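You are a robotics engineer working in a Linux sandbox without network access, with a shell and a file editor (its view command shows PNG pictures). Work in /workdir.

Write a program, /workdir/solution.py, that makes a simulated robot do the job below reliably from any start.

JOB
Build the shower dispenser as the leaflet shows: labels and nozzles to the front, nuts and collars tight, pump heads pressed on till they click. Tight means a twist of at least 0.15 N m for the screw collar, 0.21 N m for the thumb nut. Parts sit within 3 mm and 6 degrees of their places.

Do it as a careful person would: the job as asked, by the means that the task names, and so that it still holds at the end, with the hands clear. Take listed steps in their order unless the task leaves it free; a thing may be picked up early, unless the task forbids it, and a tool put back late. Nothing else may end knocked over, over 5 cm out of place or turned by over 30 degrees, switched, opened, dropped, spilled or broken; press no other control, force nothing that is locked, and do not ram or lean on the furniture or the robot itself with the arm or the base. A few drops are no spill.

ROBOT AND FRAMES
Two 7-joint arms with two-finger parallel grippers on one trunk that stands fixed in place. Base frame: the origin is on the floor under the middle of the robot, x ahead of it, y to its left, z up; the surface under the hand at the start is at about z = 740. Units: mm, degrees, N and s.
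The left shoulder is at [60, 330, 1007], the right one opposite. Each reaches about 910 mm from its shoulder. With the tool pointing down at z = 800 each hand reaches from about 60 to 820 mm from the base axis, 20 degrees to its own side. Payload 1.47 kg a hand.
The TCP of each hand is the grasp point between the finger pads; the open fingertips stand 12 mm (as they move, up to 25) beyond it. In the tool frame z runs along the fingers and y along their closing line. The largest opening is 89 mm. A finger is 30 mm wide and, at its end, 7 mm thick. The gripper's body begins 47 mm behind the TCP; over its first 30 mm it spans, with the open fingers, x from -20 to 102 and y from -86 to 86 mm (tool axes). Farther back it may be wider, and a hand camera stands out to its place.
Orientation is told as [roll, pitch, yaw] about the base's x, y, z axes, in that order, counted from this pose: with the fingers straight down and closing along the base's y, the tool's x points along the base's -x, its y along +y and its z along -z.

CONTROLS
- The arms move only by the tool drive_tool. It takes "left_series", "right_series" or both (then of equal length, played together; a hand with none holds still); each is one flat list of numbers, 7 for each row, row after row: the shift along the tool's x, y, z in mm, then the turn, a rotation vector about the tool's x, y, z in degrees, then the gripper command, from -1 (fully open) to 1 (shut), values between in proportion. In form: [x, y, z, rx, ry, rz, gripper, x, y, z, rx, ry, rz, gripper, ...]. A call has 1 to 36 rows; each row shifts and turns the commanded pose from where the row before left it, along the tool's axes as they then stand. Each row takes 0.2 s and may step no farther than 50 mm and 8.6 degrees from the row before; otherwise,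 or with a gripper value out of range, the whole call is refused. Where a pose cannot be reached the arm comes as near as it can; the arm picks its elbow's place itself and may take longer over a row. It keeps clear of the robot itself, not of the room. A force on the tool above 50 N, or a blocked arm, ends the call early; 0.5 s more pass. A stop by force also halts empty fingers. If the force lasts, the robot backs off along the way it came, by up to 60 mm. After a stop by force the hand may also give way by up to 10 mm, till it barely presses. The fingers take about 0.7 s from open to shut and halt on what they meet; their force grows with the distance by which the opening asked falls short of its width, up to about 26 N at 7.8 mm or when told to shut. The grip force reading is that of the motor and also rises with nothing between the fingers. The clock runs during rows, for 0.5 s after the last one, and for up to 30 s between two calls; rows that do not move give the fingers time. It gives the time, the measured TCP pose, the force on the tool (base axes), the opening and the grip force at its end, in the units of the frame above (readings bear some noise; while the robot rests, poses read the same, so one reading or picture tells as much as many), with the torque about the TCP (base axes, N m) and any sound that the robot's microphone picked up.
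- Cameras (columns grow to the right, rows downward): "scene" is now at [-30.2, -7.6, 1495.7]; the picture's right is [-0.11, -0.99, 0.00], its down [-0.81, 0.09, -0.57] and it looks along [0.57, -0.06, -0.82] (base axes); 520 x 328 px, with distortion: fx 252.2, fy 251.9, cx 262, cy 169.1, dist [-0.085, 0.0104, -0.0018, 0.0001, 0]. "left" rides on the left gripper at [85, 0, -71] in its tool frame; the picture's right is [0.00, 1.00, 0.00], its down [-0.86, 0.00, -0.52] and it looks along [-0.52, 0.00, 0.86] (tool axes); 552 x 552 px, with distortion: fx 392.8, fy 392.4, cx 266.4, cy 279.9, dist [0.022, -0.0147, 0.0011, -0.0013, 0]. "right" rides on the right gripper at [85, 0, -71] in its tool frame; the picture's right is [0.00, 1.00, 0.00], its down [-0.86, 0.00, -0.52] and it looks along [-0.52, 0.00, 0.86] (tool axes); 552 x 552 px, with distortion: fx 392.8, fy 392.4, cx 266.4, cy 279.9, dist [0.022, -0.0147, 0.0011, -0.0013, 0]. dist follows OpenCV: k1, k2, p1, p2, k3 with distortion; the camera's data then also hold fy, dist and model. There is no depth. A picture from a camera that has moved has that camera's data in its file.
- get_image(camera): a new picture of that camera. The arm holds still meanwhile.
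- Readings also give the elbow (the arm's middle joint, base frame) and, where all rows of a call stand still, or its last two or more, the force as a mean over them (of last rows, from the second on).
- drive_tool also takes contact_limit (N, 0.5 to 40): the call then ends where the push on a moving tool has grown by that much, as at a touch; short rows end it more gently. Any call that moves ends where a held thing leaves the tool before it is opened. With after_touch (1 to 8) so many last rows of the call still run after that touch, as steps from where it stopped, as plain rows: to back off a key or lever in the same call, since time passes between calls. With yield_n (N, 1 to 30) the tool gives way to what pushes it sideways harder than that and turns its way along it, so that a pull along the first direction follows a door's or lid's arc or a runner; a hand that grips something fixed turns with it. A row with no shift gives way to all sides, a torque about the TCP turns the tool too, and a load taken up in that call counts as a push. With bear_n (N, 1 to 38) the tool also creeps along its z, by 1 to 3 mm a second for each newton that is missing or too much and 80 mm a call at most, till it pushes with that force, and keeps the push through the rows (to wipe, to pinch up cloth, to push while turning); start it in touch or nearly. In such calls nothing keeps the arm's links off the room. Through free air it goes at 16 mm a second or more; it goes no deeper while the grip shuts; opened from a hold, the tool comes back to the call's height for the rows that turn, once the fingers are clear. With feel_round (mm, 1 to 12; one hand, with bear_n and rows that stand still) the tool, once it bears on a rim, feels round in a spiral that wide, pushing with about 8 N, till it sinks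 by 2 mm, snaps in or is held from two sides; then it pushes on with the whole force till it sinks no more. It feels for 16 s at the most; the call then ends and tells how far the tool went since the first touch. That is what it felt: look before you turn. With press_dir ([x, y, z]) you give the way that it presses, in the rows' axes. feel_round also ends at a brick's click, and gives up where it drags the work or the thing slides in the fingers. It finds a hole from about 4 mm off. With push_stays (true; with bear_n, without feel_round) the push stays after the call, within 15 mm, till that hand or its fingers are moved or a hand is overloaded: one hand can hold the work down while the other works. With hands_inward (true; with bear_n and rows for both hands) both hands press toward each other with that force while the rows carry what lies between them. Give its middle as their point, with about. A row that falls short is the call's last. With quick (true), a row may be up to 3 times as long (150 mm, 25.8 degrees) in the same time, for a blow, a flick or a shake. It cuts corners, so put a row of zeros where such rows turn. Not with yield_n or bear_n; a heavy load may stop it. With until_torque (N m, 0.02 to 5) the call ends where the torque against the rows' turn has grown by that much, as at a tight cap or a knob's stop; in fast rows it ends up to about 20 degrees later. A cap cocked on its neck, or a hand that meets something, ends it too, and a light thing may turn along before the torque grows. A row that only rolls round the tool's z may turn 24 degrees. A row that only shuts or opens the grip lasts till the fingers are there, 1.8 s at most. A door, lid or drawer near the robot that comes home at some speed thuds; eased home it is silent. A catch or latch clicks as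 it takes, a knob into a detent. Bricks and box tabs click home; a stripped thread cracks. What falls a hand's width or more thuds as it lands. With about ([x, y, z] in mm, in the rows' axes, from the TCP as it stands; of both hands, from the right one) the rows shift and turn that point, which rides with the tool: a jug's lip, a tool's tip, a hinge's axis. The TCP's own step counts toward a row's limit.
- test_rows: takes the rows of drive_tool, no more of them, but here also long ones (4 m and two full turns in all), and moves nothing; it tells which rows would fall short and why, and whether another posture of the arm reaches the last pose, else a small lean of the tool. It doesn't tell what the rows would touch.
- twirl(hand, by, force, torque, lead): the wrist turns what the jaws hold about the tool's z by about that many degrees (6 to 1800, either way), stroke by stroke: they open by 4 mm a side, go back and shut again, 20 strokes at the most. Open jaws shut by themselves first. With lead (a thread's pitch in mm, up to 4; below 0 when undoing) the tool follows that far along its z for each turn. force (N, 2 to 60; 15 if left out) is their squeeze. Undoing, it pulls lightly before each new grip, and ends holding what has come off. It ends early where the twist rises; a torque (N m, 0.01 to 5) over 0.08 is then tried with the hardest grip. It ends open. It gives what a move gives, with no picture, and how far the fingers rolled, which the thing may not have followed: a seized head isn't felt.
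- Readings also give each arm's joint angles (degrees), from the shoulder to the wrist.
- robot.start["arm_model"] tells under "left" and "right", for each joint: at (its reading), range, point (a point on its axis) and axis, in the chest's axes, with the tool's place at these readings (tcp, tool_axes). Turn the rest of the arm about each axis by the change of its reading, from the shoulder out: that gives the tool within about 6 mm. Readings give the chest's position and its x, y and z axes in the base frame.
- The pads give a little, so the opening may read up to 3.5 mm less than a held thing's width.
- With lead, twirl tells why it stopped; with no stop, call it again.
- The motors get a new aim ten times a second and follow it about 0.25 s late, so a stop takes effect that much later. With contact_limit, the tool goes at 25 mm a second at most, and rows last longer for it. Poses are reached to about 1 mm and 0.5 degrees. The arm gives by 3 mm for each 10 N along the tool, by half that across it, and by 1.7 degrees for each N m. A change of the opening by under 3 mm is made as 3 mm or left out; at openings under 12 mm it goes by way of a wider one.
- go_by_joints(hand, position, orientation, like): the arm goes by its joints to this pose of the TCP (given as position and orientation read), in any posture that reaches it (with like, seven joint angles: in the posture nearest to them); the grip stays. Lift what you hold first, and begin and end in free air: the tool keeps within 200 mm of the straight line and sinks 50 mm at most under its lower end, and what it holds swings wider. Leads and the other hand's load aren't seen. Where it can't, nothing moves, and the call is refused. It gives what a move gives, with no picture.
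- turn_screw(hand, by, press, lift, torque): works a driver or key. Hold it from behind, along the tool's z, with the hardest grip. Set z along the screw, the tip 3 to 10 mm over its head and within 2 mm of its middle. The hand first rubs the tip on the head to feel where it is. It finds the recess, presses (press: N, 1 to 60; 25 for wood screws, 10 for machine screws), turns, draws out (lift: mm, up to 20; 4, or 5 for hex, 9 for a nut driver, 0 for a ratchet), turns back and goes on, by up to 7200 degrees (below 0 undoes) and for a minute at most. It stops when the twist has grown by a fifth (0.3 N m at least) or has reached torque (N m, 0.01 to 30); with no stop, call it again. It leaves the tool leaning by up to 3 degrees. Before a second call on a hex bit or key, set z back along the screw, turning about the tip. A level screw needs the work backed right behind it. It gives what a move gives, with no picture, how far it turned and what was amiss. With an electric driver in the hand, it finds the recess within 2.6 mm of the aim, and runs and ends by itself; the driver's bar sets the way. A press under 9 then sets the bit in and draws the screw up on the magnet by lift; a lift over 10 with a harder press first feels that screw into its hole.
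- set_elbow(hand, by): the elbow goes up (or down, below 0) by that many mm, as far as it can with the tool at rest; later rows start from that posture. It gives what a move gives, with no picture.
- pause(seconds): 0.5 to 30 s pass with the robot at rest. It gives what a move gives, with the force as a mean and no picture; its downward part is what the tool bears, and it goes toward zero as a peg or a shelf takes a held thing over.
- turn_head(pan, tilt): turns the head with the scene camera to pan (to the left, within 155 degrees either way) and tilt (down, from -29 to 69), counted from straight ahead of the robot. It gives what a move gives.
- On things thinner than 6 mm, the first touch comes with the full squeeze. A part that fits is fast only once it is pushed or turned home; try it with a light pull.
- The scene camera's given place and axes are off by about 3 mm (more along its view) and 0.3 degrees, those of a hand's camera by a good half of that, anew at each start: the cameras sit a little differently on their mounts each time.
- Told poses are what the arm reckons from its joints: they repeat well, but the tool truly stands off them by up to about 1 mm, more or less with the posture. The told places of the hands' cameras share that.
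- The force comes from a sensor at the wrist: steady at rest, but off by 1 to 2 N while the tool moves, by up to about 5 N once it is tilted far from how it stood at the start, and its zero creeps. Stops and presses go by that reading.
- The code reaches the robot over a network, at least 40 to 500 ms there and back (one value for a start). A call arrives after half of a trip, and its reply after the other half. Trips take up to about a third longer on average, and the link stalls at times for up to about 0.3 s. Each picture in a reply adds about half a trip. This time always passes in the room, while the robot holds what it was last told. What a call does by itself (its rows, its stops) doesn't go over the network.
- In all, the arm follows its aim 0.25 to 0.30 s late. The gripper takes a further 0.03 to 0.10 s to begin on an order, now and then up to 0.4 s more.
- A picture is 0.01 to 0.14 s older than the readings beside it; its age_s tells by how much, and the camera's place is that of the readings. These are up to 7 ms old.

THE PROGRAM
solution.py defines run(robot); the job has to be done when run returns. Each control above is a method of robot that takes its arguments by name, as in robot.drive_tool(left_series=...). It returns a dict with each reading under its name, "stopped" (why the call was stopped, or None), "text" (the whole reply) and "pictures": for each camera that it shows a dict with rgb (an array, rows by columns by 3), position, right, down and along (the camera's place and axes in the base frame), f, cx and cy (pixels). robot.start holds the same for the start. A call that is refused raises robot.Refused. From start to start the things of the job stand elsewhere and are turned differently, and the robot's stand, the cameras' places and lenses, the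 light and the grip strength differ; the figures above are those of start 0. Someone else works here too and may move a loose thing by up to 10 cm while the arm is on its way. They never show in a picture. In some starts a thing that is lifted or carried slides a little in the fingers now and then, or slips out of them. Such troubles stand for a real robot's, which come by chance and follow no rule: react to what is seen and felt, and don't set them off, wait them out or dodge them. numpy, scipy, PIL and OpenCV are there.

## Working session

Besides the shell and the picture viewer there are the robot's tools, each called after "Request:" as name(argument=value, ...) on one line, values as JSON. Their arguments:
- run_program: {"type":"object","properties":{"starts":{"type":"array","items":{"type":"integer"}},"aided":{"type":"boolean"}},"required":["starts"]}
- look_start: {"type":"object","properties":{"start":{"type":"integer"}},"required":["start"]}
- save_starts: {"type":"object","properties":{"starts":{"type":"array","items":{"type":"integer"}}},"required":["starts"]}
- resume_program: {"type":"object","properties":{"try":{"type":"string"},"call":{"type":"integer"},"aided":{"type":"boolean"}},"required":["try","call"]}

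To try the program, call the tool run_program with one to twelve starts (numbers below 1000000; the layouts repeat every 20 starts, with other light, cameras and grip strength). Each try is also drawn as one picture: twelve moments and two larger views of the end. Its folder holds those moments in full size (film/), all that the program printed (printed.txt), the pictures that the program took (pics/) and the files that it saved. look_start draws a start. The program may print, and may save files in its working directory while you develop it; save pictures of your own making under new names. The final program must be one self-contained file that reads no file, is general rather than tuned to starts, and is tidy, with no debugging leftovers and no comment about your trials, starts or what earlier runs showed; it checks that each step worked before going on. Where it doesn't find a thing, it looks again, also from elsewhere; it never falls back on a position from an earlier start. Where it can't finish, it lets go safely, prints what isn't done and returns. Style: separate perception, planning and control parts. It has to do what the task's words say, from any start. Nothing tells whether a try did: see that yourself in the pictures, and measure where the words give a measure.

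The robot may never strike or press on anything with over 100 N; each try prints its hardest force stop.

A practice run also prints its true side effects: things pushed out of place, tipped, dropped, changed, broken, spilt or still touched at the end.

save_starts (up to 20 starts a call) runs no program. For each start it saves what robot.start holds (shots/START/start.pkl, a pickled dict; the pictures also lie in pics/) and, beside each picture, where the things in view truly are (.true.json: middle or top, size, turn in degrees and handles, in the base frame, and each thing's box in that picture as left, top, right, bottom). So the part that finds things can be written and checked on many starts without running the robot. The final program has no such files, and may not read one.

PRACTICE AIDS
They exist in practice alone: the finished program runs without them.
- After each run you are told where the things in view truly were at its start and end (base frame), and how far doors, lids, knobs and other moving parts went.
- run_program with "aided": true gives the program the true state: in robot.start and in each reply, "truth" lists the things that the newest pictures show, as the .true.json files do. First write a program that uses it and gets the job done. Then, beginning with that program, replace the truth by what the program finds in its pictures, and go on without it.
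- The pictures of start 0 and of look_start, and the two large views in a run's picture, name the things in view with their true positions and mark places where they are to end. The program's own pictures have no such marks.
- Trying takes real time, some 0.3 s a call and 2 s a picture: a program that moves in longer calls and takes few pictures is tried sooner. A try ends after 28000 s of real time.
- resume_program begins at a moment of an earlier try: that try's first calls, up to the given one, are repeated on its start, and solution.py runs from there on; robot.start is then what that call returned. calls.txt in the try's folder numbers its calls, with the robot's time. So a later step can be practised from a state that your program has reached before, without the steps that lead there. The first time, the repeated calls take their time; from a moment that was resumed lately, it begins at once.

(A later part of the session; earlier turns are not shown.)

```bash
cd /workdir; cat src/f_job.py
```

```text
# ======================================================================================
# The job
# ======================================================================================

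FIRST_SCAN = ((300, 350, 20), (470, 350, 15), (640, 350, 15), (640, 110, 0), (470, 110, 0), (300, 110, 0))
SECOND_SCAN = ((230, 480, 90), (420, 560, 130), (600, 420, 180), (620, 140, 180), (450, 140, 180), (450, 360, 180),
               (250, 250, 90), (220, 60, 0))
SEEN = 0.4          # this share of a thing's edges has to show in a close picture
ATTEMPTS = 12       # for each step, counting those that only move its part to a better place
SEARCHES = 3        # a step is given up when its part has been looked for in vain so often

# From try to try at a seat: the shifts along the pads, where the camera tells least, and across them.
# A part that swings is not dragged round to find its seat, so it gets more tries.
NUDGES = grid((0, -2.5, 2.5, 0, -4.5, 4.5), [0])
FINE_NUDGES = sorted(grid(both_ways(0, 1.8, 3.6, 5.4), both_ways(0, 1.2)), key=lambda shift: norm(shift * (1, 3.2)))


class Job:
    """Finds the parts and fits them one by one, looking and feeling whether each step has worked."""

    def __init__(self, robot):
        self.robot, self.steps = robot, leaflet_steps()
        self.arms = {hand: Arm(robot, hand) for hand in SIDE}
        self.world, self.views = None, []
        self.in_doubt = True        # whether things may have moved since the table was looked over
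        self.room_made = False
        self.plan, self.hold = None, None   # what a hand is about, and the tool's pose in the held thing's frame
        self.tried = collections.Counter()              # how often each grasp has failed in this step
        self.examined = collections.defaultdict(list)   # where each kind of thing has been looked for in vain
        self.searches = 0

    # ---------------------------------------------------------------- what is where

    @property
    def base(self):
        return self.world.of(BASE)[0]

    def built(self):
        return self.world.of(BASE) + [step.part for step in self.steps if step.part]

    def loose(self, kind):
        return [thing for thing in self.world.of(kind) if thing not in self.built()]

    def seat(self, step):
        """Where the part of a step belongs, centred on the part that it goes on."""
        seat = self.base.pose @ frame(step.seat)
        if step.on and step.on.part:
            seat[:2, 3] = apply(step.on.part.pose, (0, 0, step.on.kind.corners[:, 2].max()))[:2]
        return seat

    def missing(self):
        return [kind for kind, count in STOCK.items() for _ in range(count - len(self.world.of(kind)))]

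    def survey(self, step):
        """Looks over the whole table, and from other sides too if something is missing."""
        laid_out = not (self.world and self.world.of(BASE))
        self.views.clear()
        for scan in (FIRST_SCAN, SECOND_SCAN):
            self.views += [view for arm in self.arms.values() for view in arm.scan(scan)]
            self.world = self.world or World(self.views)
            if laid_out:
                scene = View(self.robot.get_image(camera="scene")["pictures"]["scene"])
                scene.classify(table_colour([scene]))
                self.world.take_stock(self.views, scene)
            else:
                self.follow_changes(step)
            trace("survey", len(self.world.things), [kind.name for kind in self.missing()])  #DEV
            if not self.missing():
                break
        if not self.world.of(BASE):
            raise Trouble("the base is not to be seen")
        self.in_doubt = self.room_made = False

    def follow_changes(self, step):
        """Forgets the things that are no longer where they were, and looks for them."""
        built = self.built()
        if not self.world.still_shows(self.base, self.views):
            self.world.find_again(built, self.views)
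        for thing in self.world.besides(*built):
            if thing.kind not in (LEAFLET, BAR_REST) and not self.world.still_shows(thing, self.views):
                self.world.forget(thing)
        for kind in self.missing():
            self.seek(kind, step)

    def special_places(self, kind, step):
        """Guesses at a thing that is in its holder, or on its seat."""
        heights = np.unique([0, step.loose, step.entry])[::-1] if kind is step.kind else []
        return self.world.in_holder(kind) + [Thing(kind, raised(self.seat(step), height)) for height in heights]

    def seek(self, kind, step):
        """Looks for a thing that has fallen or been moved: examines the likeliest places, and others next time."""
        places, examined = self.special_places(kind, step), self.examined[kind]
        dump("seek", self.world, kind=kind.name, special=places, far=self.views)  #DEV
        guesses = ranked(places + self.world.lying_anyhow(kind, self.views), self.views, self.world.things, World.LEVEL)
        guesses = [(merit * (2 if place_of(guess, places) else 1), guess) for merit, guess in guesses
                   if merit > World.ENOUGH / 4 and self.world.has_room_for(guess, places)]
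        guesses.sort(key=lambda entry: -entry[0])
        fresh = (entry for entry in guesses if all(norm(entry[1].centre - place) > 25 for place in examined))
        for merit, guess in itertools.islice(fresh, 3 if kind is step.kind else 1):
            trace("seek", kind.name, merit * 100, guess.centre, guess.lean)  #DEV
            if self.examine(guess, step):
                return examined.clear()
            examined.append(guess.centre)

    def examine(self, guess, step):
        """Looks from several sides at where a thing may be. Adds it to the world if it is there."""
        views = [view for bearing in (180, 60, -60) for view in self.look_from(guess, bearing, 170)]
        nearby = [other for other in self.special_places(guess.kind, step) if norm(other.centre - guess.centre) < 40]
        return bool(views) and self.world.identify(guess, nearby, views, self.views)

    def look_from(self, thing, bearing, height):
        """Has a parked hand take a picture of a thing, with the camera toward the bearing."""
        for hand, route in itertools.islice(viewpoints(self.world.things, thing, bearing, height), 6):
            arm = self.arms[hand]
            if arm.can_follow(route):
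                arm.travel(route)
                view = arm.look()
                self.withdraw(arm, thing)
                return [view]
        return []

    def read_label(self, thing):
        """Finds where a thing has its label, looking at further sides if need be."""
        views = list(self.views)
        for turn in range(4):
            sides = find_label(thing, views, self.world.things)
            if not sides:
                return
            toward = sum(sides[:2]) if turn == 0 else sides[turn % len(sides)]
            views += self.look_from(thing, heading(toward), 200)
        find_label(thing, views, self.world.things)

    def sight(self, thing, views, spread):
        """Finds a thing anew in close pictures; the last of them has to show it."""
        others = self.world.besides(thing)
        fit = fit_closely(thing, views, others, spread)
        last = fit_thing(Thing(thing.kind, fit.pose), views[-1:], others, (0.5, 0.5, 0.5, 0, 0, 0), (2,))
        trace(f"sight {fit.support:.2f} {last.support:.2f} {last.count}", change(thing.pose, fit.pose))  #DEV
        if last.support < SEEN:
            self.world.forget(thing)
            raise Trouble(f"the {thing.kind.name} is no longer where it was")
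        thing.pose = kept_level(thing.pose, fit, views[-1])

    def find_seat(self, step, views):
        """Measures the dispenser, and the part that the step's part goes on, in close pictures."""
        built = self.built()
        before = self.base.pose  #DEV
        fit = fit_together(built, views, self.world.besides(*built), (1.5, 1.5, 1.5, 0, 0, 0.3))
        trace(f"built {fit.support:.2f} {fit.count}", change(before, fit.pose))  #DEV
        if fit.support < SEEN * 0.8 and fit.count > 100:
            raise Trouble("the dispenser is no longer where it was")
        if step.on:
            fit = fit_thing(step.on.part, views, self.world.things, (1, 1, 1, 0, 0, 0), (6, 4, 3, 2, 2))
            trace(f"on {fit.support:.2f} {fit.count}", change(step.on.part.pose, fit.pose)[:3], change(step.on.part.pose, kept_level(step.on.part.pose, fit, views[-1]))[:2])  #DEV
            step.on.part.pose = kept_level(step.on.part.pose, fit, views[-1])

    # ---------------------------------------------------------------- taking and carrying

    def workable(self, candidates):
        """The first of the plans that has not failed before, and that the arm can follow from where it is."""
        for plan in itertools.islice(candidates, 25):
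            route = [*plan.approach, plan.pick.tool, *plan.carry, plan.place.tool]
            if self.tried[plan.pick.hand, plan.pick.grasp] < 2 and self.arms[plan.pick.hand].can_follow(route):
                return plan
            trace("short", plan.pick.hand)  #DEV
        return None

    def take(self, plan):
        """Grasps a thing, looking at it from above and from close by."""
        arm, thing, grasp = self.arms[plan.pick.hand], plan.thing, plan.pick.grasp
        self.plan, thing.pose = plan, plan.pick.pose
        turning = 0 if thing.kind.period == ROUND and abs(thing.pose[2, 2]) > 0.99 else 4
        arm.travel(plan.approach)
        arm.open(plan.pick.opening)
        views = []
        for spread in (3, 2):
            views.append(arm.look())
            self.sight(thing, views, (spread, spread, 2, 0, 0, turning))
            arm.settle(raised(thing.pose @ grasp.hold, HOVER - 15))
        if arm.feel(thing.pose @ grasp.hold, step=3) and arm.tool[2, 3] > (thing.pose @ grasp.hold)[2, 3] + 3.5:
            self.world.forget(thing)
            raise Trouble(f"something is in the way of the fingers at the {thing.kind.name}")
        self.sight(thing, views + [arm.look()], (1, 1, 2, 0, 0, turning))
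        arm.settle(thing.pose @ grasp.hold, 1.0)
        arm.shut()
        self.world.forget(thing)
        trace("width", arm.opening, change(thing.pose @ grasp.hold, arm.tool, arm.tool))  #DEV
        if not -4 < arm.opening - grasp.width < 2.5:
            raise Trouble(f"the fingers missed the {thing.kind.name}")
        view = arm.look()
        self.hold = inv(fit_gripped(thing, grasp, view, arm.tool, self.world.things)) @ arm.tool
        return arm

    def lift_out(self, arm, height):
        if arm.feel(raised(arm.aim, height), 12, 3):
            self.hold = None
            raise Trouble(f"the {self.plan.thing.kind.name} does not come free")

    def carry(self, arm):
        """Lifts the held thing, gently at first, and takes it to above its place."""
        plan = self.plan
        hulls = hand_hulls(plan.pick.grasp.width, plan.thing.kind, plan.pick.grasp.hold)
        routes = Room(self.world.things).low_routes(arm.hand, arm.aim, plan.carry[-1], hulls)
        route = next(filter(arm.can_follow, routes), plan.carry)
        trace("route", np.array([pose[:3, 3] for pose in route]).round().astype(int).tolist())  #DEV
        self.lift_out(arm, min(route[0][2, 3] - arm.aim[2, 3], 18))
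        arm.travel([raised(arm.aim, route[0][2, 3] - arm.aim[2, 3]), *route])

    def check_hold(self, arm):
        """Looks where the held thing is in the fingers. Gives the view of what lies beyond it."""
        thing, view = self.plan.thing, arm.look()
        thing.pose = arm.tool @ inv(self.hold)
        fit = fit_held(thing, view, arm.tool, self.world.things)
        if arm.opening < 3 or fit.support < SEEN / 2:
            raise Trouble(f"the {thing.kind.name} is not in the fingers as it was")
        thing.pose, self.hold = fit.pose, inv(fit.pose) @ arm.tool
        return view.without(thing.pose, thing.kind.solids)

    def let_go(self, arm, opening=None):
        """Counts the held thing among the resting ones again, and opens the fingers."""
        thing = self.plan.thing
        thing.pose, self.hold = arm.tool @ inv(self.hold), None
        self.world.things.append(thing)
        if opening:
            arm.open(opening)
        return thing

    def withdraw(self, arm, *guesses):
        """Parks an empty hand."""
        if not arm.is_parked:
            room = Room([*self.world.things, *guesses])
            route = room.route(arm.hand, arm.aim, parked(arm.hand), hand_hulls(arm.opening))
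            arm.park(winding(arm.hand, arm.aim, route or [raised(arm.aim, 100), parked(arm.hand)]))

    def put_down(self, arm, stance):
        """Lowers the held thing from above a pose till it touches, and lets it go."""
        goal = stance.pose @ self.hold
        arm.settle(at_level(goal, arm.aim[2, 3]))
        arm.feel(raised(goal, -2.5), 4, 2)
        thing = self.let_go(arm, stance.opening)
        thing.pose[2, 3] = stance.pose[2, 3]
        arm.back_off(HOVER)
        self.withdraw(arm)
        return thing

    def relay(self, plan, step):
        """Takes a thing to an open place on the table."""
        trace("RELAY", plan.thing.kind.name, plan.pick.hand, plan.cost, plan.thing.centre, plan.thing.lean, plan.place.pose[:3, 3], Thing(None, plan.place.pose).lean)  #DEV
        arm = self.take(plan)
        self.carry(arm)
        self.check_hold(arm)
        thing = self.put_down(arm, plan.place)
        if thing.lean > 2 or thing.pose[2, 3] > TABLE + 0.5:
            self.world.forget(thing)
            self.examine(thing, step)

    def shove(self, thing, shove, step):
        """Pushes or drags a thing out of a tight place with shut fingers, and looks where it has got to."""
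        trace("SHOVE", thing.kind.name, shove.hand, thing.centre, shove.start[:3, 3], shove.start[:3, 2], shove.way)  #DEV
        arm = self.arms[shove.hand]
        arm.shut()
        arm.travel(shove.approach)
        arm.feel(shove.start, 5, 2)
        arm.feel(frame(shove.way) @ arm.aim, 12, 3)
        arm.back_off(HOVER)
        self.withdraw(arm)
        self.world.forget(thing)
        self.examine(Thing(thing.kind, frame(shove.way) @ thing.pose), step)
        self.in_doubt = True

    # ---------------------------------------------------------------- fitting a part

    def lower_in(self, arm, step, goal, nudge):
        """Lowers the held part onto its seat, feeling round where it is caught. Tells whether it went in."""
        def height():
            return arm.tool[2, 3] - goal[2, 3]

        def is_home(slack=step.slack):
            trace(f"touch h={height():.1f}", (arm.tool - goal)[:2, 3], arm.force, arm.heard)  #DEV
            return "snap" in arm.heard if step.clicks else height() < step.loose + slack

        arm.heard = ""
        arm.settle(frame(nudge @ [np.cross(goal[:3, 1], UP), goal[:3, 1]]) @ raised(goal, height()), 0.5)
        for _ in range(3):
            for limit in (7, 18) if step.clicks else (3.5, 8):
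                arm.feel(raised(arm.aim, goal[2, 3] - 2 - 0.6 * limit - arm.aim[2, 3]), limit)
                if is_home():
                    return True
            before = height()
            if step.kind.swings or (step.clicks and before < 2.5):
                return step.clicks
            is_in_hole = arm.feel_round(20 if step.clicks else 9)
            if is_home() or (is_in_hole and before - height() < 1 and is_home(2 * step.slack)):
                return True
            if not is_in_hole or before - height() < 2:
                break
        return False

    def put_in(self, arm, step, alike, is_on_seat):
        """Brings the held part onto its seat, with a new look before each try. Gives the tool's goal."""
        views = []
        for turn, nudge in enumerate(FINE_NUDGES if step.kind.swings else NUDGES):
            for above in (5,) if turn else () if is_on_seat else (25, 5):
                aim = raised(self.seat(step) @ alike @ self.hold, step.entry + above)
                if aim[2, 3] > arm.tool[2, 3] + 3:
                    self.lift_out(arm, aim[2, 3] - arm.tool[2, 3])
                arm.settle(aim, 1.5)
                views = views[-1:] + [self.check_hold(arm)]
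                self.find_seat(step, views)
            goal = self.seat(step) @ alike @ self.hold
            if Room(self.built()).gap(raised(goal, step.loose), hand_hulls(arm.opening)) < -1:
                raise Trouble(f"the {step.name} has shifted too far in the fingers")
            if self.lower_in(arm, step, goal, nudge):
                return goal
        raise Trouble(f"the {step.name} does not go in")

    def tighten(self, arm, step, height):
        """Screws a nut or collar down till the twist has risen to its torque."""
        turns_left = (height + 4) / step.lead * 360
        while turns_left > 0:
            stopped, rolled = arm.twirl(float(np.clip(turns_left, 60, 1800)), step.lead, step.torque)
            trace("twirl", stopped, rolled, arm.tool[2, 3], arm.heard)  #DEV
            if stopped and "torque asked for" in stopped:
                return
            if stopped and rolled < 100:
                break
            turns_left -= max(rolled, 200)
        raise Trouble(f"the {step.name} does not get tight")

    def fit_part(self, plan, step):
        """Takes a part to its place and makes it fast, or leaves that to the hand that reaches it better."""
        trace("PLAN", step.name, plan.pick.hand, plan.cost, plan.thing.centre, plan.thing.lean, "tilt", np.degrees(np.arcsin(plan.place.tool[2, 0])))  #DEV
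        alike = inv(raised(self.seat(step), step.loose)) @ plan.place.pose
        distance, angle = gap_between(plan.pick.pose, plan.place.pose)
        is_on_seat = distance < step.loose + 3 and angle < 10
        arm = self.take(plan)
        if not is_on_seat:
            self.carry(arm)
        goal = self.put_in(arm, step, alike, is_on_seat)
        height = max(arm.tool[2, 3] - goal[2, 3], 0)
        from_above = self.seat(step) @ alike @ step.kind.grasps[0].hold
        if step.torque and not is_on_seat and not suits_twirling(arm.hand, from_above):
            self.let_go(arm, plan.place.opening)
            arm.back_off(HOVER)
            return self.withdraw(arm)
        is_from_above = gap_between(arm.tool, raised(from_above, height))[0] < 2
        part = self.let_go(arm, None if step.torque and is_from_above else plan.place.opening)
        if step.torque and not is_from_above:
            arm.back_off(25)
            arm.settle(raised(from_above, height + 25))
            arm.feel(raised(from_above, height), step=3)
        if step.torque:
            self.tighten(arm, step, height)
        arm.back_off(HOVER - 15)
        self.confirm(step, part, alike, arm.look())
        self.withdraw(arm)

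    def confirm(self, step, part, alike, view):
        """Counts a part as fitted if a close picture shows it in its place."""
        built = self.built()
        part.pose = self.seat(step) @ alike
        fit_together(built, [view], self.world.besides(*built), (1.5, 1.5, 1.5, 0, 0, 0.3))
        part.pose = self.seat(step) @ alike
        fit = fit_closely(part, [view], self.world.things, (1, 1, 3, 0, 0, 3 * (step.kind is HEAD)))
        trace(f"confirm {fit.support:.2f} {fit.count}", change(part.pose, fit.pose))  #DEV
        distance, angle = gap_between(part.pose, fit.pose)
        if fit.support < SEEN or distance > 4:
            self.world.forget(part)
            raise Trouble(f"the {step.name} does not sit in its place")
        part.pose = kept_level(part.pose, fit, view)
        if angle > 4.5:
            raise Trouble(f"the {step.name} sits askew")
        step.part = part

    def check_nozzle(self, step):
        """Looks again whether a head points to the front: it turns at a touch."""
        for view in self.look_from(step.part, heading(-step.part.pose[:3, 0]), 130):
            part, step.part = step.part, None
            self.confirm(step, part, np.eye(4), view)

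    # ---------------------------------------------------------------- the whole

    def make_room(self, step):
        """Moves into the open a small part that could not be grasped beside the finished dispenser."""
        for kind in (COLLAR, HEAD):
            its_step = [other for other in self.steps if other.kind is kind][-1]
            earlier, seat = self.steps[:self.steps.index(its_step)], self.seat(its_step)
            gone = {one.kind for one in earlier} - {kind}
            for thing in self.loose(kind):
                later = [other for other in self.world.things if other.kind not in gone]
                later += [Thing(one.kind, self.seat(one)) for one in earlier]
                if not Planner(later, thing).is_handy(seat, its_step):
                    ways = Planner(self.world.things, thing).to_open_place(self.world, later, seat, its_step)
                    plan = self.workable(ways)
                    if plan:
                        self.relay(plan, step)
        self.room_made = True

    def do_step(self, step):
        """One attempt at a step: it fits the part, or moves it to where it can be grasped better."""
        if self.in_doubt or not self.loose(step.kind):
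            self.survey(step)
        if step.kind in BOTTLES.values() and not self.room_made:
            self.make_room(step)
        things, seat = self.loose(step.kind), self.seat(step)
        self.searches = 0 if things else self.searches + 1
        if not things:
            raise Trouble(f"no {step.kind.name} is to be found")
        for thing in things:
            if thing.kind.label and not thing.front_known:
                self.read_label(thing)
        on_seat = [thing for thing in things if norm((thing.centre - apply(seat, thing.kind.centre))[:2]) < 30]
        planners = {thing: Planner(self.world.things, thing) for thing in on_seat or things}
        firsts = [next(planner.to_seat(seat, step), None) for thing, planner in planners.items()
                  if thing.front_known or not thing.kind.label]
        for first in sorted(filter(None, firsts), key=lambda plan: plan.cost):
            plan = self.workable(planners[first.thing].to_seat(seat, step))
            if plan:
                return self.fit_part(plan, step)
        for thing in sorted(planners, key=lambda thing: thing.lean):
            plan = self.workable(planners[thing].to_open_place(self.world, self.world.things, seat, step))
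            if plan:
                return self.relay(plan, step)
        for thing, planner in planners.items():
            for shove in itertools.islice(planner.shoves(self.world), 10):
                if self.arms[shove.hand].can_follow([*shove.approach, shove.start]):
                    return self.shove(thing, shove, step)
        self.tried.clear()
        self.world.things = self.world.besides(*things)
        raise Trouble(f"there is no way to take the {step.kind.name} to its place")

    def put_back(self, arm):
        """Returns the held thing to where it was taken from. It may hang lower in the fingers than it did."""
        plan, sunk = self.plan, inv(raised(arm.tool @ inv(self.hold), -30)) @ arm.tool
        hulls = hand_hulls(arm.opening, plan.thing.kind, self.hold) + hand_hulls(0, plan.thing.kind, sunk)[-1:]
        route = Room(self.world.things).route(arm.hand, arm.aim, raised(plan.pick.tool, plan.lift + 30), hulls)
        if route is None:
            raise Trouble(f"there is no way back with the {plan.thing.kind.name}")
        self.lift_out(arm, route[0][2, 3] - arm.aim[2, 3])
        arm.travel(route)
        self.put_down(arm, plan.pick)

    def recover(self, arm):
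        """After trouble: puts back what a hand holds, and parks it."""
        for last_resort in (False, True, True):
            try:
                if arm.is_parked:
                    break
                arm.stop()
                if self.hold is not None and arm.opening > 3 and not last_resort:
                    self.put_back(arm)
                else:
                    arm.open(min(arm.opening + 8, WIDEST))
                    self.withdraw(arm)
            except (Trouble, self.robot.Refused) as trouble:
                print(f"Trouble: {trouble}.")

    def attempt(self, action, step):
        """Does something toward a step, and tidies up after trouble."""
        self.plan = self.hold = None
        try:
            action(step)
        except (Trouble, self.robot.Refused) as trouble:
            print(f"Trouble: {trouble}.")
            for arm in self.arms.values():
                self.recover(arm)
            if self.plan:
                self.tried[self.plan.pick.hand, self.plan.pick.grasp] += 1
            self.in_doubt = True

    def finish(self, step):
        """Works at a step till it is done, or the attempts are used up. Tells whether it is done."""
        self.tried.clear()
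        self.examined.clear()
        for _ in range(ATTEMPTS):
            if not step.part and self.searches < SEARCHES:
                self.attempt(self.do_step, step)
        return step.part is not None

    def build(self):
        for arm in self.arms.values():
            arm.park([raised(arm.aim, CEILING - arm.aim[2, 3]), parked(arm.hand)])
        if all(self.finish(step) for step in self.steps):
            for step in (step for step in self.steps if step.kind is HEAD):
                self.attempt(self.check_nozzle, step)
                self.finish(step)


def run(robot):
    job = Job(robot)
    job.build()
    undone = [step.name for step in job.steps if not step.part]
    print("Not done: " + ", ".join(undone) + "." if undone else "The dispenser is built.")
```

```bash
cd /workdir; cat dev/rd.py; python3 dev/rd.py 040_start55 right 795 925 | cut -c1-260
```

```text
"""rd.py RUN HAND FROM TO"""
import sys,pickle,glob
run,h,a,b=sys.argv[1],sys.argv[2],int(sys.argv[3]),int(sys.argv[4])
f=open(glob.glob(f'/workdir/runs/{run}*')[0]+'/log.pkl','rb'); i=-1
while i<b:
    n,kw,r=pickle.load(f); i+=1
    if i>=a and isinstance(r,dict) and h+'_position' in r and n!='pause':
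        print(i,n[:5],{k:v for k,v in kw.items() if 'series' not in k and k not in('hand','press_dir')} or '',r[h+'_position'],r[h+'_orientation'],r[h+'_gripper_width'],r[h+'_force'],(r.get('stopped') or '')[-75:-43] if 'commanded' in str(r.get('stopped')) else r.get('stopped') or '',r.get('heard') or '')
795 drive  [523.1, -117.7, 936.2] [0.4, -14.7, 0.2] 32.8 [0.3, -0.2, 0.2]  
796 drive  [522.7, -117.2, 937.5] [-0.1, -15.2, -0.2] 32.8 [0.0, 0.2, 0.2]  
799 drive  [522.8, -118.6, 937.2] [0.0, -14.7, 0.3] 32.8 [0.1, 0.2, 0.2]  
800 drive  [522.8, -116.9, 937.3] [-0.1, -15.2, 0.3] 32.8 [0.1, 0.3, 0.2]  
801 drive  [522.8, -117.0, 937.2] [-0.1, -15.2, -0.2] 32.8 [0.4, 0.5, 0.1]  
802 drive  [523.0, -118.2, 938.4] [0.0, -14.7, 0.3] 32.8 [0.3, -0.2, 0.4]  
803 drive {'contact_limit': 3.5} [522.4, -118.2, 892.3] [0.0, -14.8, 0.3] 32.8 [0.0, -0.1, 1.0] the commanded pose now lies on t 
804 twirl {'by': 1195.5573178601344, 'force': 15, 'torque': 0.22, 'lead': 3.0} [514.0, -119.8, 902.7] [-7.3, 12.4, 147.1] 14.0 [1.4, 0.6, 1.0] the grip shut on nothing 
805 twirl {'by': 586.5573178601344, 'force': 15, 'torque': 0.22, 'lead': 3.0} [519.4, -118.8, 908.9] [-0.2, -14.0, -0.4] 8.0 [0.8, 0.6, 0.8] the grip shut on nothing 
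806 twirl {'by': 386.5573178601344, 'force': 15, 'torque': 0.22, 'lead': 3.0} [513.9, -117.6, 911.3] [-7.4, 12.9, 152.0] 14.0 [0.7, -0.1, 0.4]  
808 drive  [514.0, -117.6, 911.3] [-7.4, 12.9, 152.0] 22.0 [0.7, -0.1, 0.1]  
809 drive  [330.0, -480.7, 1100.0] [0.2, 0.2, -69.9] 22.0 [0.4, 0.4, 0.4]  
810 drive  [330.1, -480.6, 1100.0] [0.2, 0.1, -70.0] 88.8 [0.3, 0.1, 0.1]  
811 go_by {'position': [330.0, -480.0, 1100.0], 'orientation': [0, 0, -70], 'like': [-29, -30, 0, 125, 0, 85, -139]} [330.0, -480.0, 1099.9] [-0.1, -0.2, -69.9] 88.8 [0.4, 0.0, 0.6]  
812 drive  [329.9, -480.2, 1099.9] [-0.1, -0.2, -69.9] 88.8 [0.3, -0.2, 0.5]  
816 drive  [329.9, -480.2, 1099.8] [-0.1, -0.2, -69.9] 88.8 [0.2, -0.1, 0.3]  
820 drive  [330.0, -480.1, 1099.8] [-0.1, -0.2, -69.9] 88.8 [0.4, -0.3, 0.2]  
824 drive  [330.0, -480.1, 1099.8] [-0.1, -0.2, -69.9] 88.8 [0.3, 0.0, 0.4]  
828 drive  [330.0, -480.1, 1099.8] [-0.1, -0.2, -69.9] 88.8 [0.4, -0.2, 0.6]  
832 drive  [330.0, -480.2, 1099.8] [-0.1, -0.2, -69.9] 88.8 [0.6, -0.1, 0.1]  
836 drive  [329.9, -480.2, 1099.8] [-0.1, -0.2, -69.9] 88.8 [0.3, 0.1, 0.4]  
837 drive  [329.9, -480.2, 1099.8] [-0.1, -0.2, -69.9] 88.8 [0.4, 0.3, 0.4]  
838 go_by {'position': [330.0, 480.0, 1100.0], 'orientation': [0, 0, 70], 'like': [-29, -30, 0, 125, 0, 85, -139]} [329.9, -480.1, 1099.8] [-0.1, -0.2, -69.9] 88.8 [0.5, 0.3, 0.3]  
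839 drive  [300.1, -349.5, 1080.6] [0.0, -0.1, -20.1] 88.8 [0.6, 0.0, 0.6]  
843 drive  [471.1, -350.1, 1081.0] [0.1, 0.0, -15.4] 88.8 [0.3, -0.1, 0.6]  
847 drive  [640.6, -350.8, 1080.9] [0.1, 0.0, -15.4] 88.8 [0.5, 0.2, 0.0]  
851 drive  [640.6, -110.2, 1081.8] [0.1, 0.0, -0.3] 88.8 [0.3, 0.2, 0.8]  
855 drive  [470.8, -110.1, 1080.9] [0.1, 0.0, -0.3] 88.8 [0.1, 0.2, 0.3]  
859 drive  [299.8, -110.3, 1081.8] [0.2, -0.1, -0.3] 88.8 [0.6, -0.3, 0.8]  
863 drive  [329.7, -480.8, 1100.2] [0.2, 0.4, -70.1] 88.8 [0.4, -0.4, 0.5]  
864 drive  [329.5, -480.1, 1100.1] [0.1, 0.3, -70.0] 88.8 [0.2, -0.2, 0.4]  
865 go_by {'position': [330.0, -480.0, 1100.0], 'orientation': [0, 0, -70], 'like': [-29, -30, 0, 125, 0, 85, -139]} [330.5, -479.7, 1100.2] [0.1, 0.3, -70.0] 88.8 [0.1, 0.2, 0.5]  
867 drive  [522.0, -118.9, 939.0] [-0.5, 0.5, 0.2] 88.8 [0.1, -0.3, 0.4]  
869 drive  [522.0, -119.3, 939.2] [-0.5, 0.4, 0.2] 46.4 [0.3, -0.2, 0.5]  
872 drive  [519.4, -118.1, 925.6] [0.0, -0.1, 0.2] 46.0 [0.6, 0.2, 0.5]  
873 drive  [519.8, -118.0, 927.0] [0.1, 0.3, 0.6] 46.4 [0.4, -0.1, 0.3]  
874 drive  [518.5, -119.4, 925.7] [0.0, 0.4, 0.1] 46.0 [0.5, 0.1, 0.6]  
875 drive  [519.5, -118.0, 927.0] [0.0, -0.2, 0.2] 46.4 [0.4, -0.5, 0.3]  
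878 drive  [519.7, -118.2, 926.0] [0.1, 0.3, 0.6] 46.4 [0.2, -0.1, 0.1]  
879 drive  [518.6, -118.2, 926.1] [0.1, 0.3, 0.2] 46.4 [0.3, 0.3, 0.2]  
880 drive  [518.9, -118.3, 927.1] [0.1, 0.3, 0.1] 46.4 [0.4, 0.0, 0.4]  
881 drive  [519.8, -118.4, 925.9] [-0.4, 0.0, 0.6] 46.4 [0.4, 0.1, 0.6]  
882 drive {'contact_limit': 4.0} [519.4, -118.3, 891.0] [-0.5, -0.1, 0.6] 46.4 [0.6, 0.1, 0.6]  
885 drive  [518.3, -118.0, 891.2] [0.1, 0.4, 0.2] 46.4 [0.5, -0.1, 0.4]  
886 drive  [518.3, -118.1, 891.2] [0.1, 0.4, 0.2] 32.8 [0.6, -0.3, 0.4]  
889 drive  [519.6, -118.1, 891.4] [0.0, 1.0, 0.3] 32.8 [-10.3, -2.1, 4.6]  
890 drive  [523.1, -117.9, 891.3] [-0.4, 0.3, 0.0] 32.0 [-12.6, -3.1, 5.5]  
891 drive  [523.3, -118.1, 891.2] [-0.1, 0.3, 0.1] 32.0 [-15.4, -4.1, 6.8]  
892 drive {'contact_limit': 3.5} [523.6, -118.3, 891.1] [0.0, 0.3, 0.1] 32.0 [-0.5, -0.3, 0.8] the commanded pose now lies on t 
893 twirl {'by': 1183.0400722209106, 'force': 15, 'torque': 0.22, 'lead': 3.0} [522.9, -118.6, 889.9] [-0.3, -0.2, -120.4] 48.8 [0.0, -0.1, 0.5] the twist at the wrist rose to the torque asked for 
894 drive  [523.2, -118.0, 926.0] [-0.3, -0.2, -120.4] 48.8 [0.3, -0.1, 0.6]  
897 drive  [330.3, -480.3, 1099.5] [0.1, 0.0, -69.9] 48.8 [0.1, 0.1, 0.4]  
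898 drive  [330.3, -480.2, 1099.2] [0.1, -0.1, -69.9] 88.8 [0.1, -0.3, 0.4]  
899 go_by {'position': [330.0, -480.0, 1100.0], 'orientation': [0, 0, -70], 'like': [-29, -30, 0, 125, 0, 85, -139]} [330.0, -479.9, 1099.7] [0.1, 0.0, -69.9] 88.8 [0.1, -0.2, 0.5]  
901 drive  [459.2, -351.6, 818.4] [0.0, 0.0, -37.4] 88.8 [0.3, -0.5, 0.7]  
903 drive  [459.3, -352.0, 818.7] [0.0, 0.0, -37.4] 36.4 [0.4, -0.2, 0.4]  
906 drive  [460.6, -351.9, 802.6] [-0.1, 0.1, -35.3] 36.4 [0.7, -0.1, 0.2]  
907 drive  [459.4, -351.8, 803.6] [0.0, 0.1, -35.3] 36.4 [0.2, -0.2, 0.6]  
908 drive  [461.0, -351.0, 804.0] [0.0, 0.1, -35.3] 36.4 [0.2, -0.1, 0.8]  
909 drive  [460.7, -352.2, 802.6] [0.2, -0.4, -35.8] 36.4 [0.4, -0.4, 0.4]  
912 drive  [460.4, -351.9, 804.0] [-0.1, 0.2, -35.1] 36.4 [0.4, 0.0, 0.4]  
913 drive  [459.0, -351.7, 802.6] [-0.1, 0.2, -35.1] 36.4 [0.4, 0.0, 0.0]  
914 drive  [460.6, -351.9, 803.8] [0.1, -0.2, -35.1] 36.4 [0.5, 0.0, 0.5]  
915 drive  [460.8, -351.9, 802.7] [0.1, -0.2, -35.1] 36.4 [0.3, 0.0, 0.3]  
916 drive {'contact_limit': 4.0} [460.4, -351.4, 768.1] [0.1, -0.2, -35.1] 36.4 [0.3, -0.1, 0.5]  
919 drive  [460.4, -351.3, 768.2] [0.1, -0.2, -35.1] 22.0 [0.5, 0.3, 0.6]  
923 drive {'contact_limit': 12} [460.4, -351.0, 785.5] [0.1, -0.2, -35.1] 22.0 [0.3, 0.1, 0.6]  
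924 drive  [522.5, 18.3, 954.1] [-0.1, -0.1, -0.2] 22.0 [0.1, -0.3, 0.4]  
```

```bash
cd /workdir; grep -n -A60 "collar" runs/040_start55/trace.txt | tail -130 | cut -c1-200; cat runs/040_start55/printed.txt | cut -c1-400
```

```text
144:575 PLAN collar of the orange bottle right 0.0 [327.4,-194.3,748.] 0.0 tilt 0.0
145-580 sight 0.91 0.91 80 [0.5,-0.2,0.3,0.,0.,0.]
146-586 sight 0.96 0.93 80 [-0.1,0.,0.,0.,0.,0.]
147-590 sight 0.89 0.79 80 [0.,0.,-0.1,0.,0.,0.]
148-591 width 32.8 [0.7,0.5,0.2,-0.1,0.,0.]
149-593 gripped 0.83 [-0.3,0.,0.3] [0.,0.,0.,0.,0.,0.]
150-594 route [[328, -195, 792], [324, -181, 792], [321, -167, 802], [287, -41, 802], [395, -14, 802], [413, -10, 822], [431, -5, 852], [467, 4, 932], [485, 8, 952], [503, 13, 952], [521, 17, 956], [5
151-599 held 0.81 0.93 53 [0.,0.,0.2,0.,0.,0.] [0.,0.,0.1] [0.,-1.9,0.]
152-599 built 0.71 752 [0.5,-0.3,-0.5,0.,0.,-0.4]
153-599 on 0.93 73 [0.1,-0.1,0.3] [0.2,-0.1]
154-602 held 0.74 0.85 53 [0.1,0.,-0.1,0.,0.,0.] [0.,0.,-0.1] [0.,-1.8,0.]
155-602 built 0.72 1430 [0.1,0.1,-0.4,0.,0.,-0.1]
156-602 on 0.93 165 [-0.1,0.,0.3] [0.,0.]
157-606 touch h=6.0 [-0.4,0.1] [-0.4,-0.2,0.3] 
158-607 twirl the twist at the wrist rose to the torque asked for 727.0 885.9 
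159-610 confirm 0.93 67 [0.6,1.2,0.2,0.,0.,0.]
160:614 PLAN collar of the green bottle right 0.2 [392.6,-345.,748.] 0.0 tilt 0.0
161-619 sight 0.90 0.88 80 [-0.1,0.2,0.3,0.,0.,0.]
162-625 sight 0.88 0.86 80 [-0.2,0.,0.3,0.,0.,0.]
163-632 sight 0.86 0.84 80 [-0.2,0.1,0.3,0.,0.,0.]
164-637 width 32.8 [-0.1,0.9,0.2,0.1,0.1,0.3]
165-639 gripped 0.81 [-0.1,0.1,0.2] [0.,0.,0.,0.,0.,0.]
166-640 route [[393, -345, 792], [387, -329, 812], [308, -128, 812], [397, -96, 812], [415, -89, 822], [433, -83, 852], [450, -76, 902], [468, -70, 932], [486, -63, 952], [504, -57, 952], [522, -50, 9
167-649 held 0.87 0.98 53 [0.,0.,0.1,0.,0.,0.] [0.,0.,0.1] [0.,-1.6,0.]
168-649 built 0.67 984 [0.7,-0.1,-0.4,0.,0.,0.1]
169-649 on 0.89 85 [0.2,0.1,0.5] [0.4,0.1]
170-655 held 0.81 0.89 53 [0.,0.,0.,0.,0.,0.] [0.,0.,0.] [0.,-1.8,0.]
171-655 built 0.67 1861 [0.,0.1,-0.5,0.,0.,0.]
172-655 on 0.88 169 [0.,0.,0.7] [0.2,0.]
173-660 touch h=6.0 [-0.6,0.1] [-0.4,-0.5,0.7] 
174-661 twirl the twist at the wrist rose to the torque asked for 727.0 884.8 
175-664 confirm 0.83 66 [-0.1,-0.2,0.5,0.,0.,0.]
176:668 PLAN collar of the blue bottle right 1.4 [312.5,-297.8,748.] 0.0 tilt 0.0
177-673 sight 0.09 0.09 80 [0.1,0.,0.1,0.,0.,0.]
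178:673 PRINT Trouble: the screw collar is no longer where it was.
179:732 seek screw collar 75.5 [261.,-305.7,748.] 0.0
180:756 identify screw collar [(78, 0, 748), (78, 0, 748), (78, 0, 748), (78, 0, 748)] [(78, 0, 748), (78, 0, 748), (78, 0, 748)]
181-756 survey 23 []
182-757 short left
183-758 short left
184-759 short left
185-760 short left
186-761 short left
187-762 short left
188:763 PLAN collar of the blue bottle right 5.2 [261.5,-305.3,748.] 0.0 tilt -15.0
189-768 sight 0.99 0.99 80 [0.4,0.,-0.1,0.,0.,0.]
190-774 sight 0.93 0.97 80 [0.1,0.,0.4,0.,0.,0.]
191-781 sight 0.93 0.90 80 [0.3,0.1,0.5,0.,0.,0.]
192-784 width 32.8 [-0.4,-0.6,-0.3,-0.2,0.,0.1]
193-786 gripped 0.88 [0.1,0.,0.1] [0.,0.,0.,0.,0.,0.]
194-787 route [[262, -305, 793], [273, -167, 793], [292, -163, 813], [406, -140, 813], [425, -136, 883], [464, -129, 943], [483, -125, 953], [502, -121, 953], [521, -117, 957], [521, -117, 957]]
195-792 held 0.92 0.92 50 [0.2,-0.1,-0.1,0.,0.,0.] [0.,-0.1,0.1] [0.,-0.6,0.]
196-792 built 0.78 702 [0.2,-0.5,-0.2,0.,0.,0.3]
197-792 on 0.94 86 [0.5,0.,1.] [0.9,0.]
198-798 held 0.90 0.86 50 [0.2,0.,-0.1,0.,0.,0.] [0.,0.,0.] [0.,-0.5,0.]
199-798 built 0.76 1328 [-0.1,0.1,0.1,0.,0.,0.1]
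200-798 on 0.92 172 [-0.4,0.,1.3] [0.3,0.]
201-803 touch h=6.0 [-0.5,-0.6] [0.,-0.1,1.] 
202-804 twirl the grip shut on nothing 609.0 902.7 
203-805 twirl the grip shut on nothing 140.0 908.9 
204-806 twirl None 387.0 911.3 
205:806 PRINT Trouble: the collar of the blue bottle does not get tight.
206-865 survey 23 []
207:866 PLAN collar of the blue bottle right 0.0 [522.2,-118.3,871.] 0.2 tilt 0.0
208-871 sight 0.94 0.94 66 [-0.9,0.2,-4.3,0.,0.,0.]
209-877 sight 0.91 0.83 66 [2.,0.1,-4.1,0.,0.,0.]
210-884 sight 0.90 0.91 65 [2.3,0.,-4.2,0.,0.,0.]
211-886 width 32.8 [0.,0.,0.1,-0.1,0.2,0.1]
212-888 gripped 0.44 [-0.7,0.1,-1.] [-1.4,0.,0.,0.,0.,0.]
213-892 touch h=5.9 [-0.6,-0.6] [-0.5,-0.3,0.8] 
214-893 twirl the twist at the wrist rose to the torque asked for 98.0 889.9 
215-896 confirm 0.93 42 [-0.5,-0.3,1.1,0.,0.,0.]
216-900 PLAN head of the orange bottle right 0.2 [450.8,-344.7,749.2] 0.0 tilt 0.0
217-905 sight 0.69 0.69 153 [0.,0.2,0.9,0.,0.,2.]
218-911 sight 0.74 0.75 153 [0.1,-0.2,-0.2,0.,0.,0.1]
219-918 sight 0.79 0.89 151 [-0.1,0.,0.1,0.,0.,0.1]
220-919 width 22.0 [0.2,0.5,0.1,-0.1,-0.2,-0.1]
221-921 gripped 0.82 [-0.3,0.2,0.4] [-0.1,0.,0.,0.,0.,0.1]
222-922 route [[460, -352, 802], [453, -336, 812], [327, -70, 812], [397, -38, 812], [415, -30, 822], [433, -22, 852], [450, -14, 902], [468, -6, 932], [486, 2, 952], [503, 10, 952], [521, 18, 956], [
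223-928 held 0.84 0.87 106 [-0.4,0.,0.6,0.,0.,0.2] [0.,0.,0.1] [0.1,-0.1,-0.2]
224-928 built 0.64 695 [0.1,-0.1,-0.8,0.,0.,-0.6]
225-928 on 0.95 19 [0.1,0.1,0.1] [0.1,0.1]
226-932 held 0.84 0.83 106 [-0.4,0.,0.5,0.,0.,-0.3] [0.,0.,0.] [0.1,0.,0.3]
227-932 built 0.61 1345 [0.3,0.1,-0.7,0.,0.,-0.1]
228-932 on 1.00 35 [0.5,0.,0.3] [0.6,0.]
229-936 touch h=6.4 [0.5,0.8] [0.1,-0.6,2.3] 
230-937 touch h=-0.8 [0.9,0.5] [0.1,-0.6,1.5] snap
231-941 confirm 0.85 92 [0.3,0.1,-0.5,0.,0.,0.1]
232-945 PLAN head of the green bottle right 1.9 [436.5,-287.6,749.2] 0.0 tilt 0.0
233-950 sight 0.70 0.70 155 [0.7,0.,-0.5,0.,0.,3.8]
234-956 sight 0.73 0.73 154 [0.3,-0.1,-0.3,0.,0.,0.]
235-962 sight 0.76 0.83 150 [-0.1,-0.1,0.2,0.,0.,-0.4]
236-965 width 21.6 [0.,0.,-0.5,-0.1,-0.1,0.]
237-967 gripped 0.77 [-0.3,0.1,0.5] [0.,0.,0.,0.,0.,-0.7]
238-968 route [[448, -289, 792], [438, -259, 792], [427, -229, 812], [384, -110, 812], [401, -102, 812], [418, -95, 822], [436, -87, 882], [453, -80, 922], [470, -72, 952], [505, -57, 952], [522, -50,
239-974 held 0.81 0.82 105 [-0.4,0.1,0.5,0.,0.,-0.3] [0.,0.,0.1] [0.,0.,0.2]
240-974 built 0.66 1036 [0.1,-0.2,0.1,0.,0.,0.1]
241-974 on 0.78 54 [-0.5,0.,-0.1] [-0.6,0.]
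242-977 held 0.76 0.76 104 [-0.4,0.1,0.5,0.,0.,-0.1] [0.,0.,0.] [0.,0.,0.1]
243-977 built 0.66 1982 [-0.1,0.1,0.1,0.,0.,0.]
244-977 on 0.76 74 [-0.1,0.1,0.1] [0.,0.1]
245-982 touch h=6.3 [0.5,0.] [0.7,-0.9,1.8] 
246-983 touch h=-0.4 [0.3,0.6] [0.7,-0.7,1.4] snap
247-987 confirm 0.87 103 [0.4,-0.1,-0.2,0.,0.,0.6]
248-991 PLAN head of the blue bottle right 7.4 [508.2,-235.9,749.2] 0.0 tilt -15.0
249-993 PRINT Trouble: the right arm stopped in row 3 (right hand): the force on the tool passed its limit at 82 N (the readings are from after the stop); the commanded pose is now the measured one.
250-1053 survey 23 []
251-1054 PLAN head of the blue bottle right 7.4 [508.2,-235.9,749.2] 0.0 tilt -15.0
252-1060 sight 0.76 0.76 154 [0.3,0.,0.1,0.,0.,-2.6]
253-1066 sight 0.75 0.77 149 [-0.4,-0.2,0.7,0.,0.,0.5]
254-1073 sight 0.80 0.87 144 [-0.3,-0.2,0.4,0.,0.,-0.3]
255-1078 width 22.0 [0.4,0.7,-0.6,0.3,-0.1,-0.3]
256-1080 gripped 0.84 [-0.5,-0.3,0.5] [-0.1,0.,0.,0.,0.,-0.3]
257-1081 route [[514, -232, 904], [335, -173, 904], [448, -138, 904], [460, -135, 934], [482, -128, 954], [505, -121, 954], [516, -118, 957], [516, -118, 957]]
258-1091 held 0.83 0.84 102 [-0.7,-0.1,0.5,0.,0.,-0.4] [0.,-0.1,0.] [0.,-0.2,0.4]
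259-1091 built 0.67 793 [0.1,0.,-0.2,0.,0.,0.3]
260-1091 on 0.85 65 [-0.2,-1.4,0.] [-0.2,-1.4]
261-1097 held 0.84 0.83 102 [-0.5,0.,0.3,0.,0.,0.] [0.,0.,0.] [0.,0.3,0.]
262-1097 built 0.70 1509 [-0.1,-0.1,0.,0.,0.,0.1]
263-1097 on 0.88 90 [0.,0.,0.3] [0.2,0.]
264-1102 touch h=6.0 [0.3,0.1] [0.7,-0.5,2.1] 
265-1103 touch h=-1.1 [0.6,0.4] [0.9,-0.6,1.] snap
266-1107 confirm 0.84 107 [-0.2,0.1,0.3,0.,0.,1.4]
267-1111 PLAN orange tag left 11.5 [366.1,287.9,765.] 0.0 tilt -32.0
Trouble: the screw collar is no longer where it was.
Trouble: the collar of the blue bottle does not get tight.
Trouble: the right arm stopped in row 3 (right hand): the force on the tool passed its limit at 82 N (the readings are from after the stop); the commanded pose is now the measured one.
Trouble: the left arm stopped in row 28 (left hand): the held thing left the tool; the commanded pose is now the measured one.
The dispenser is built.
```

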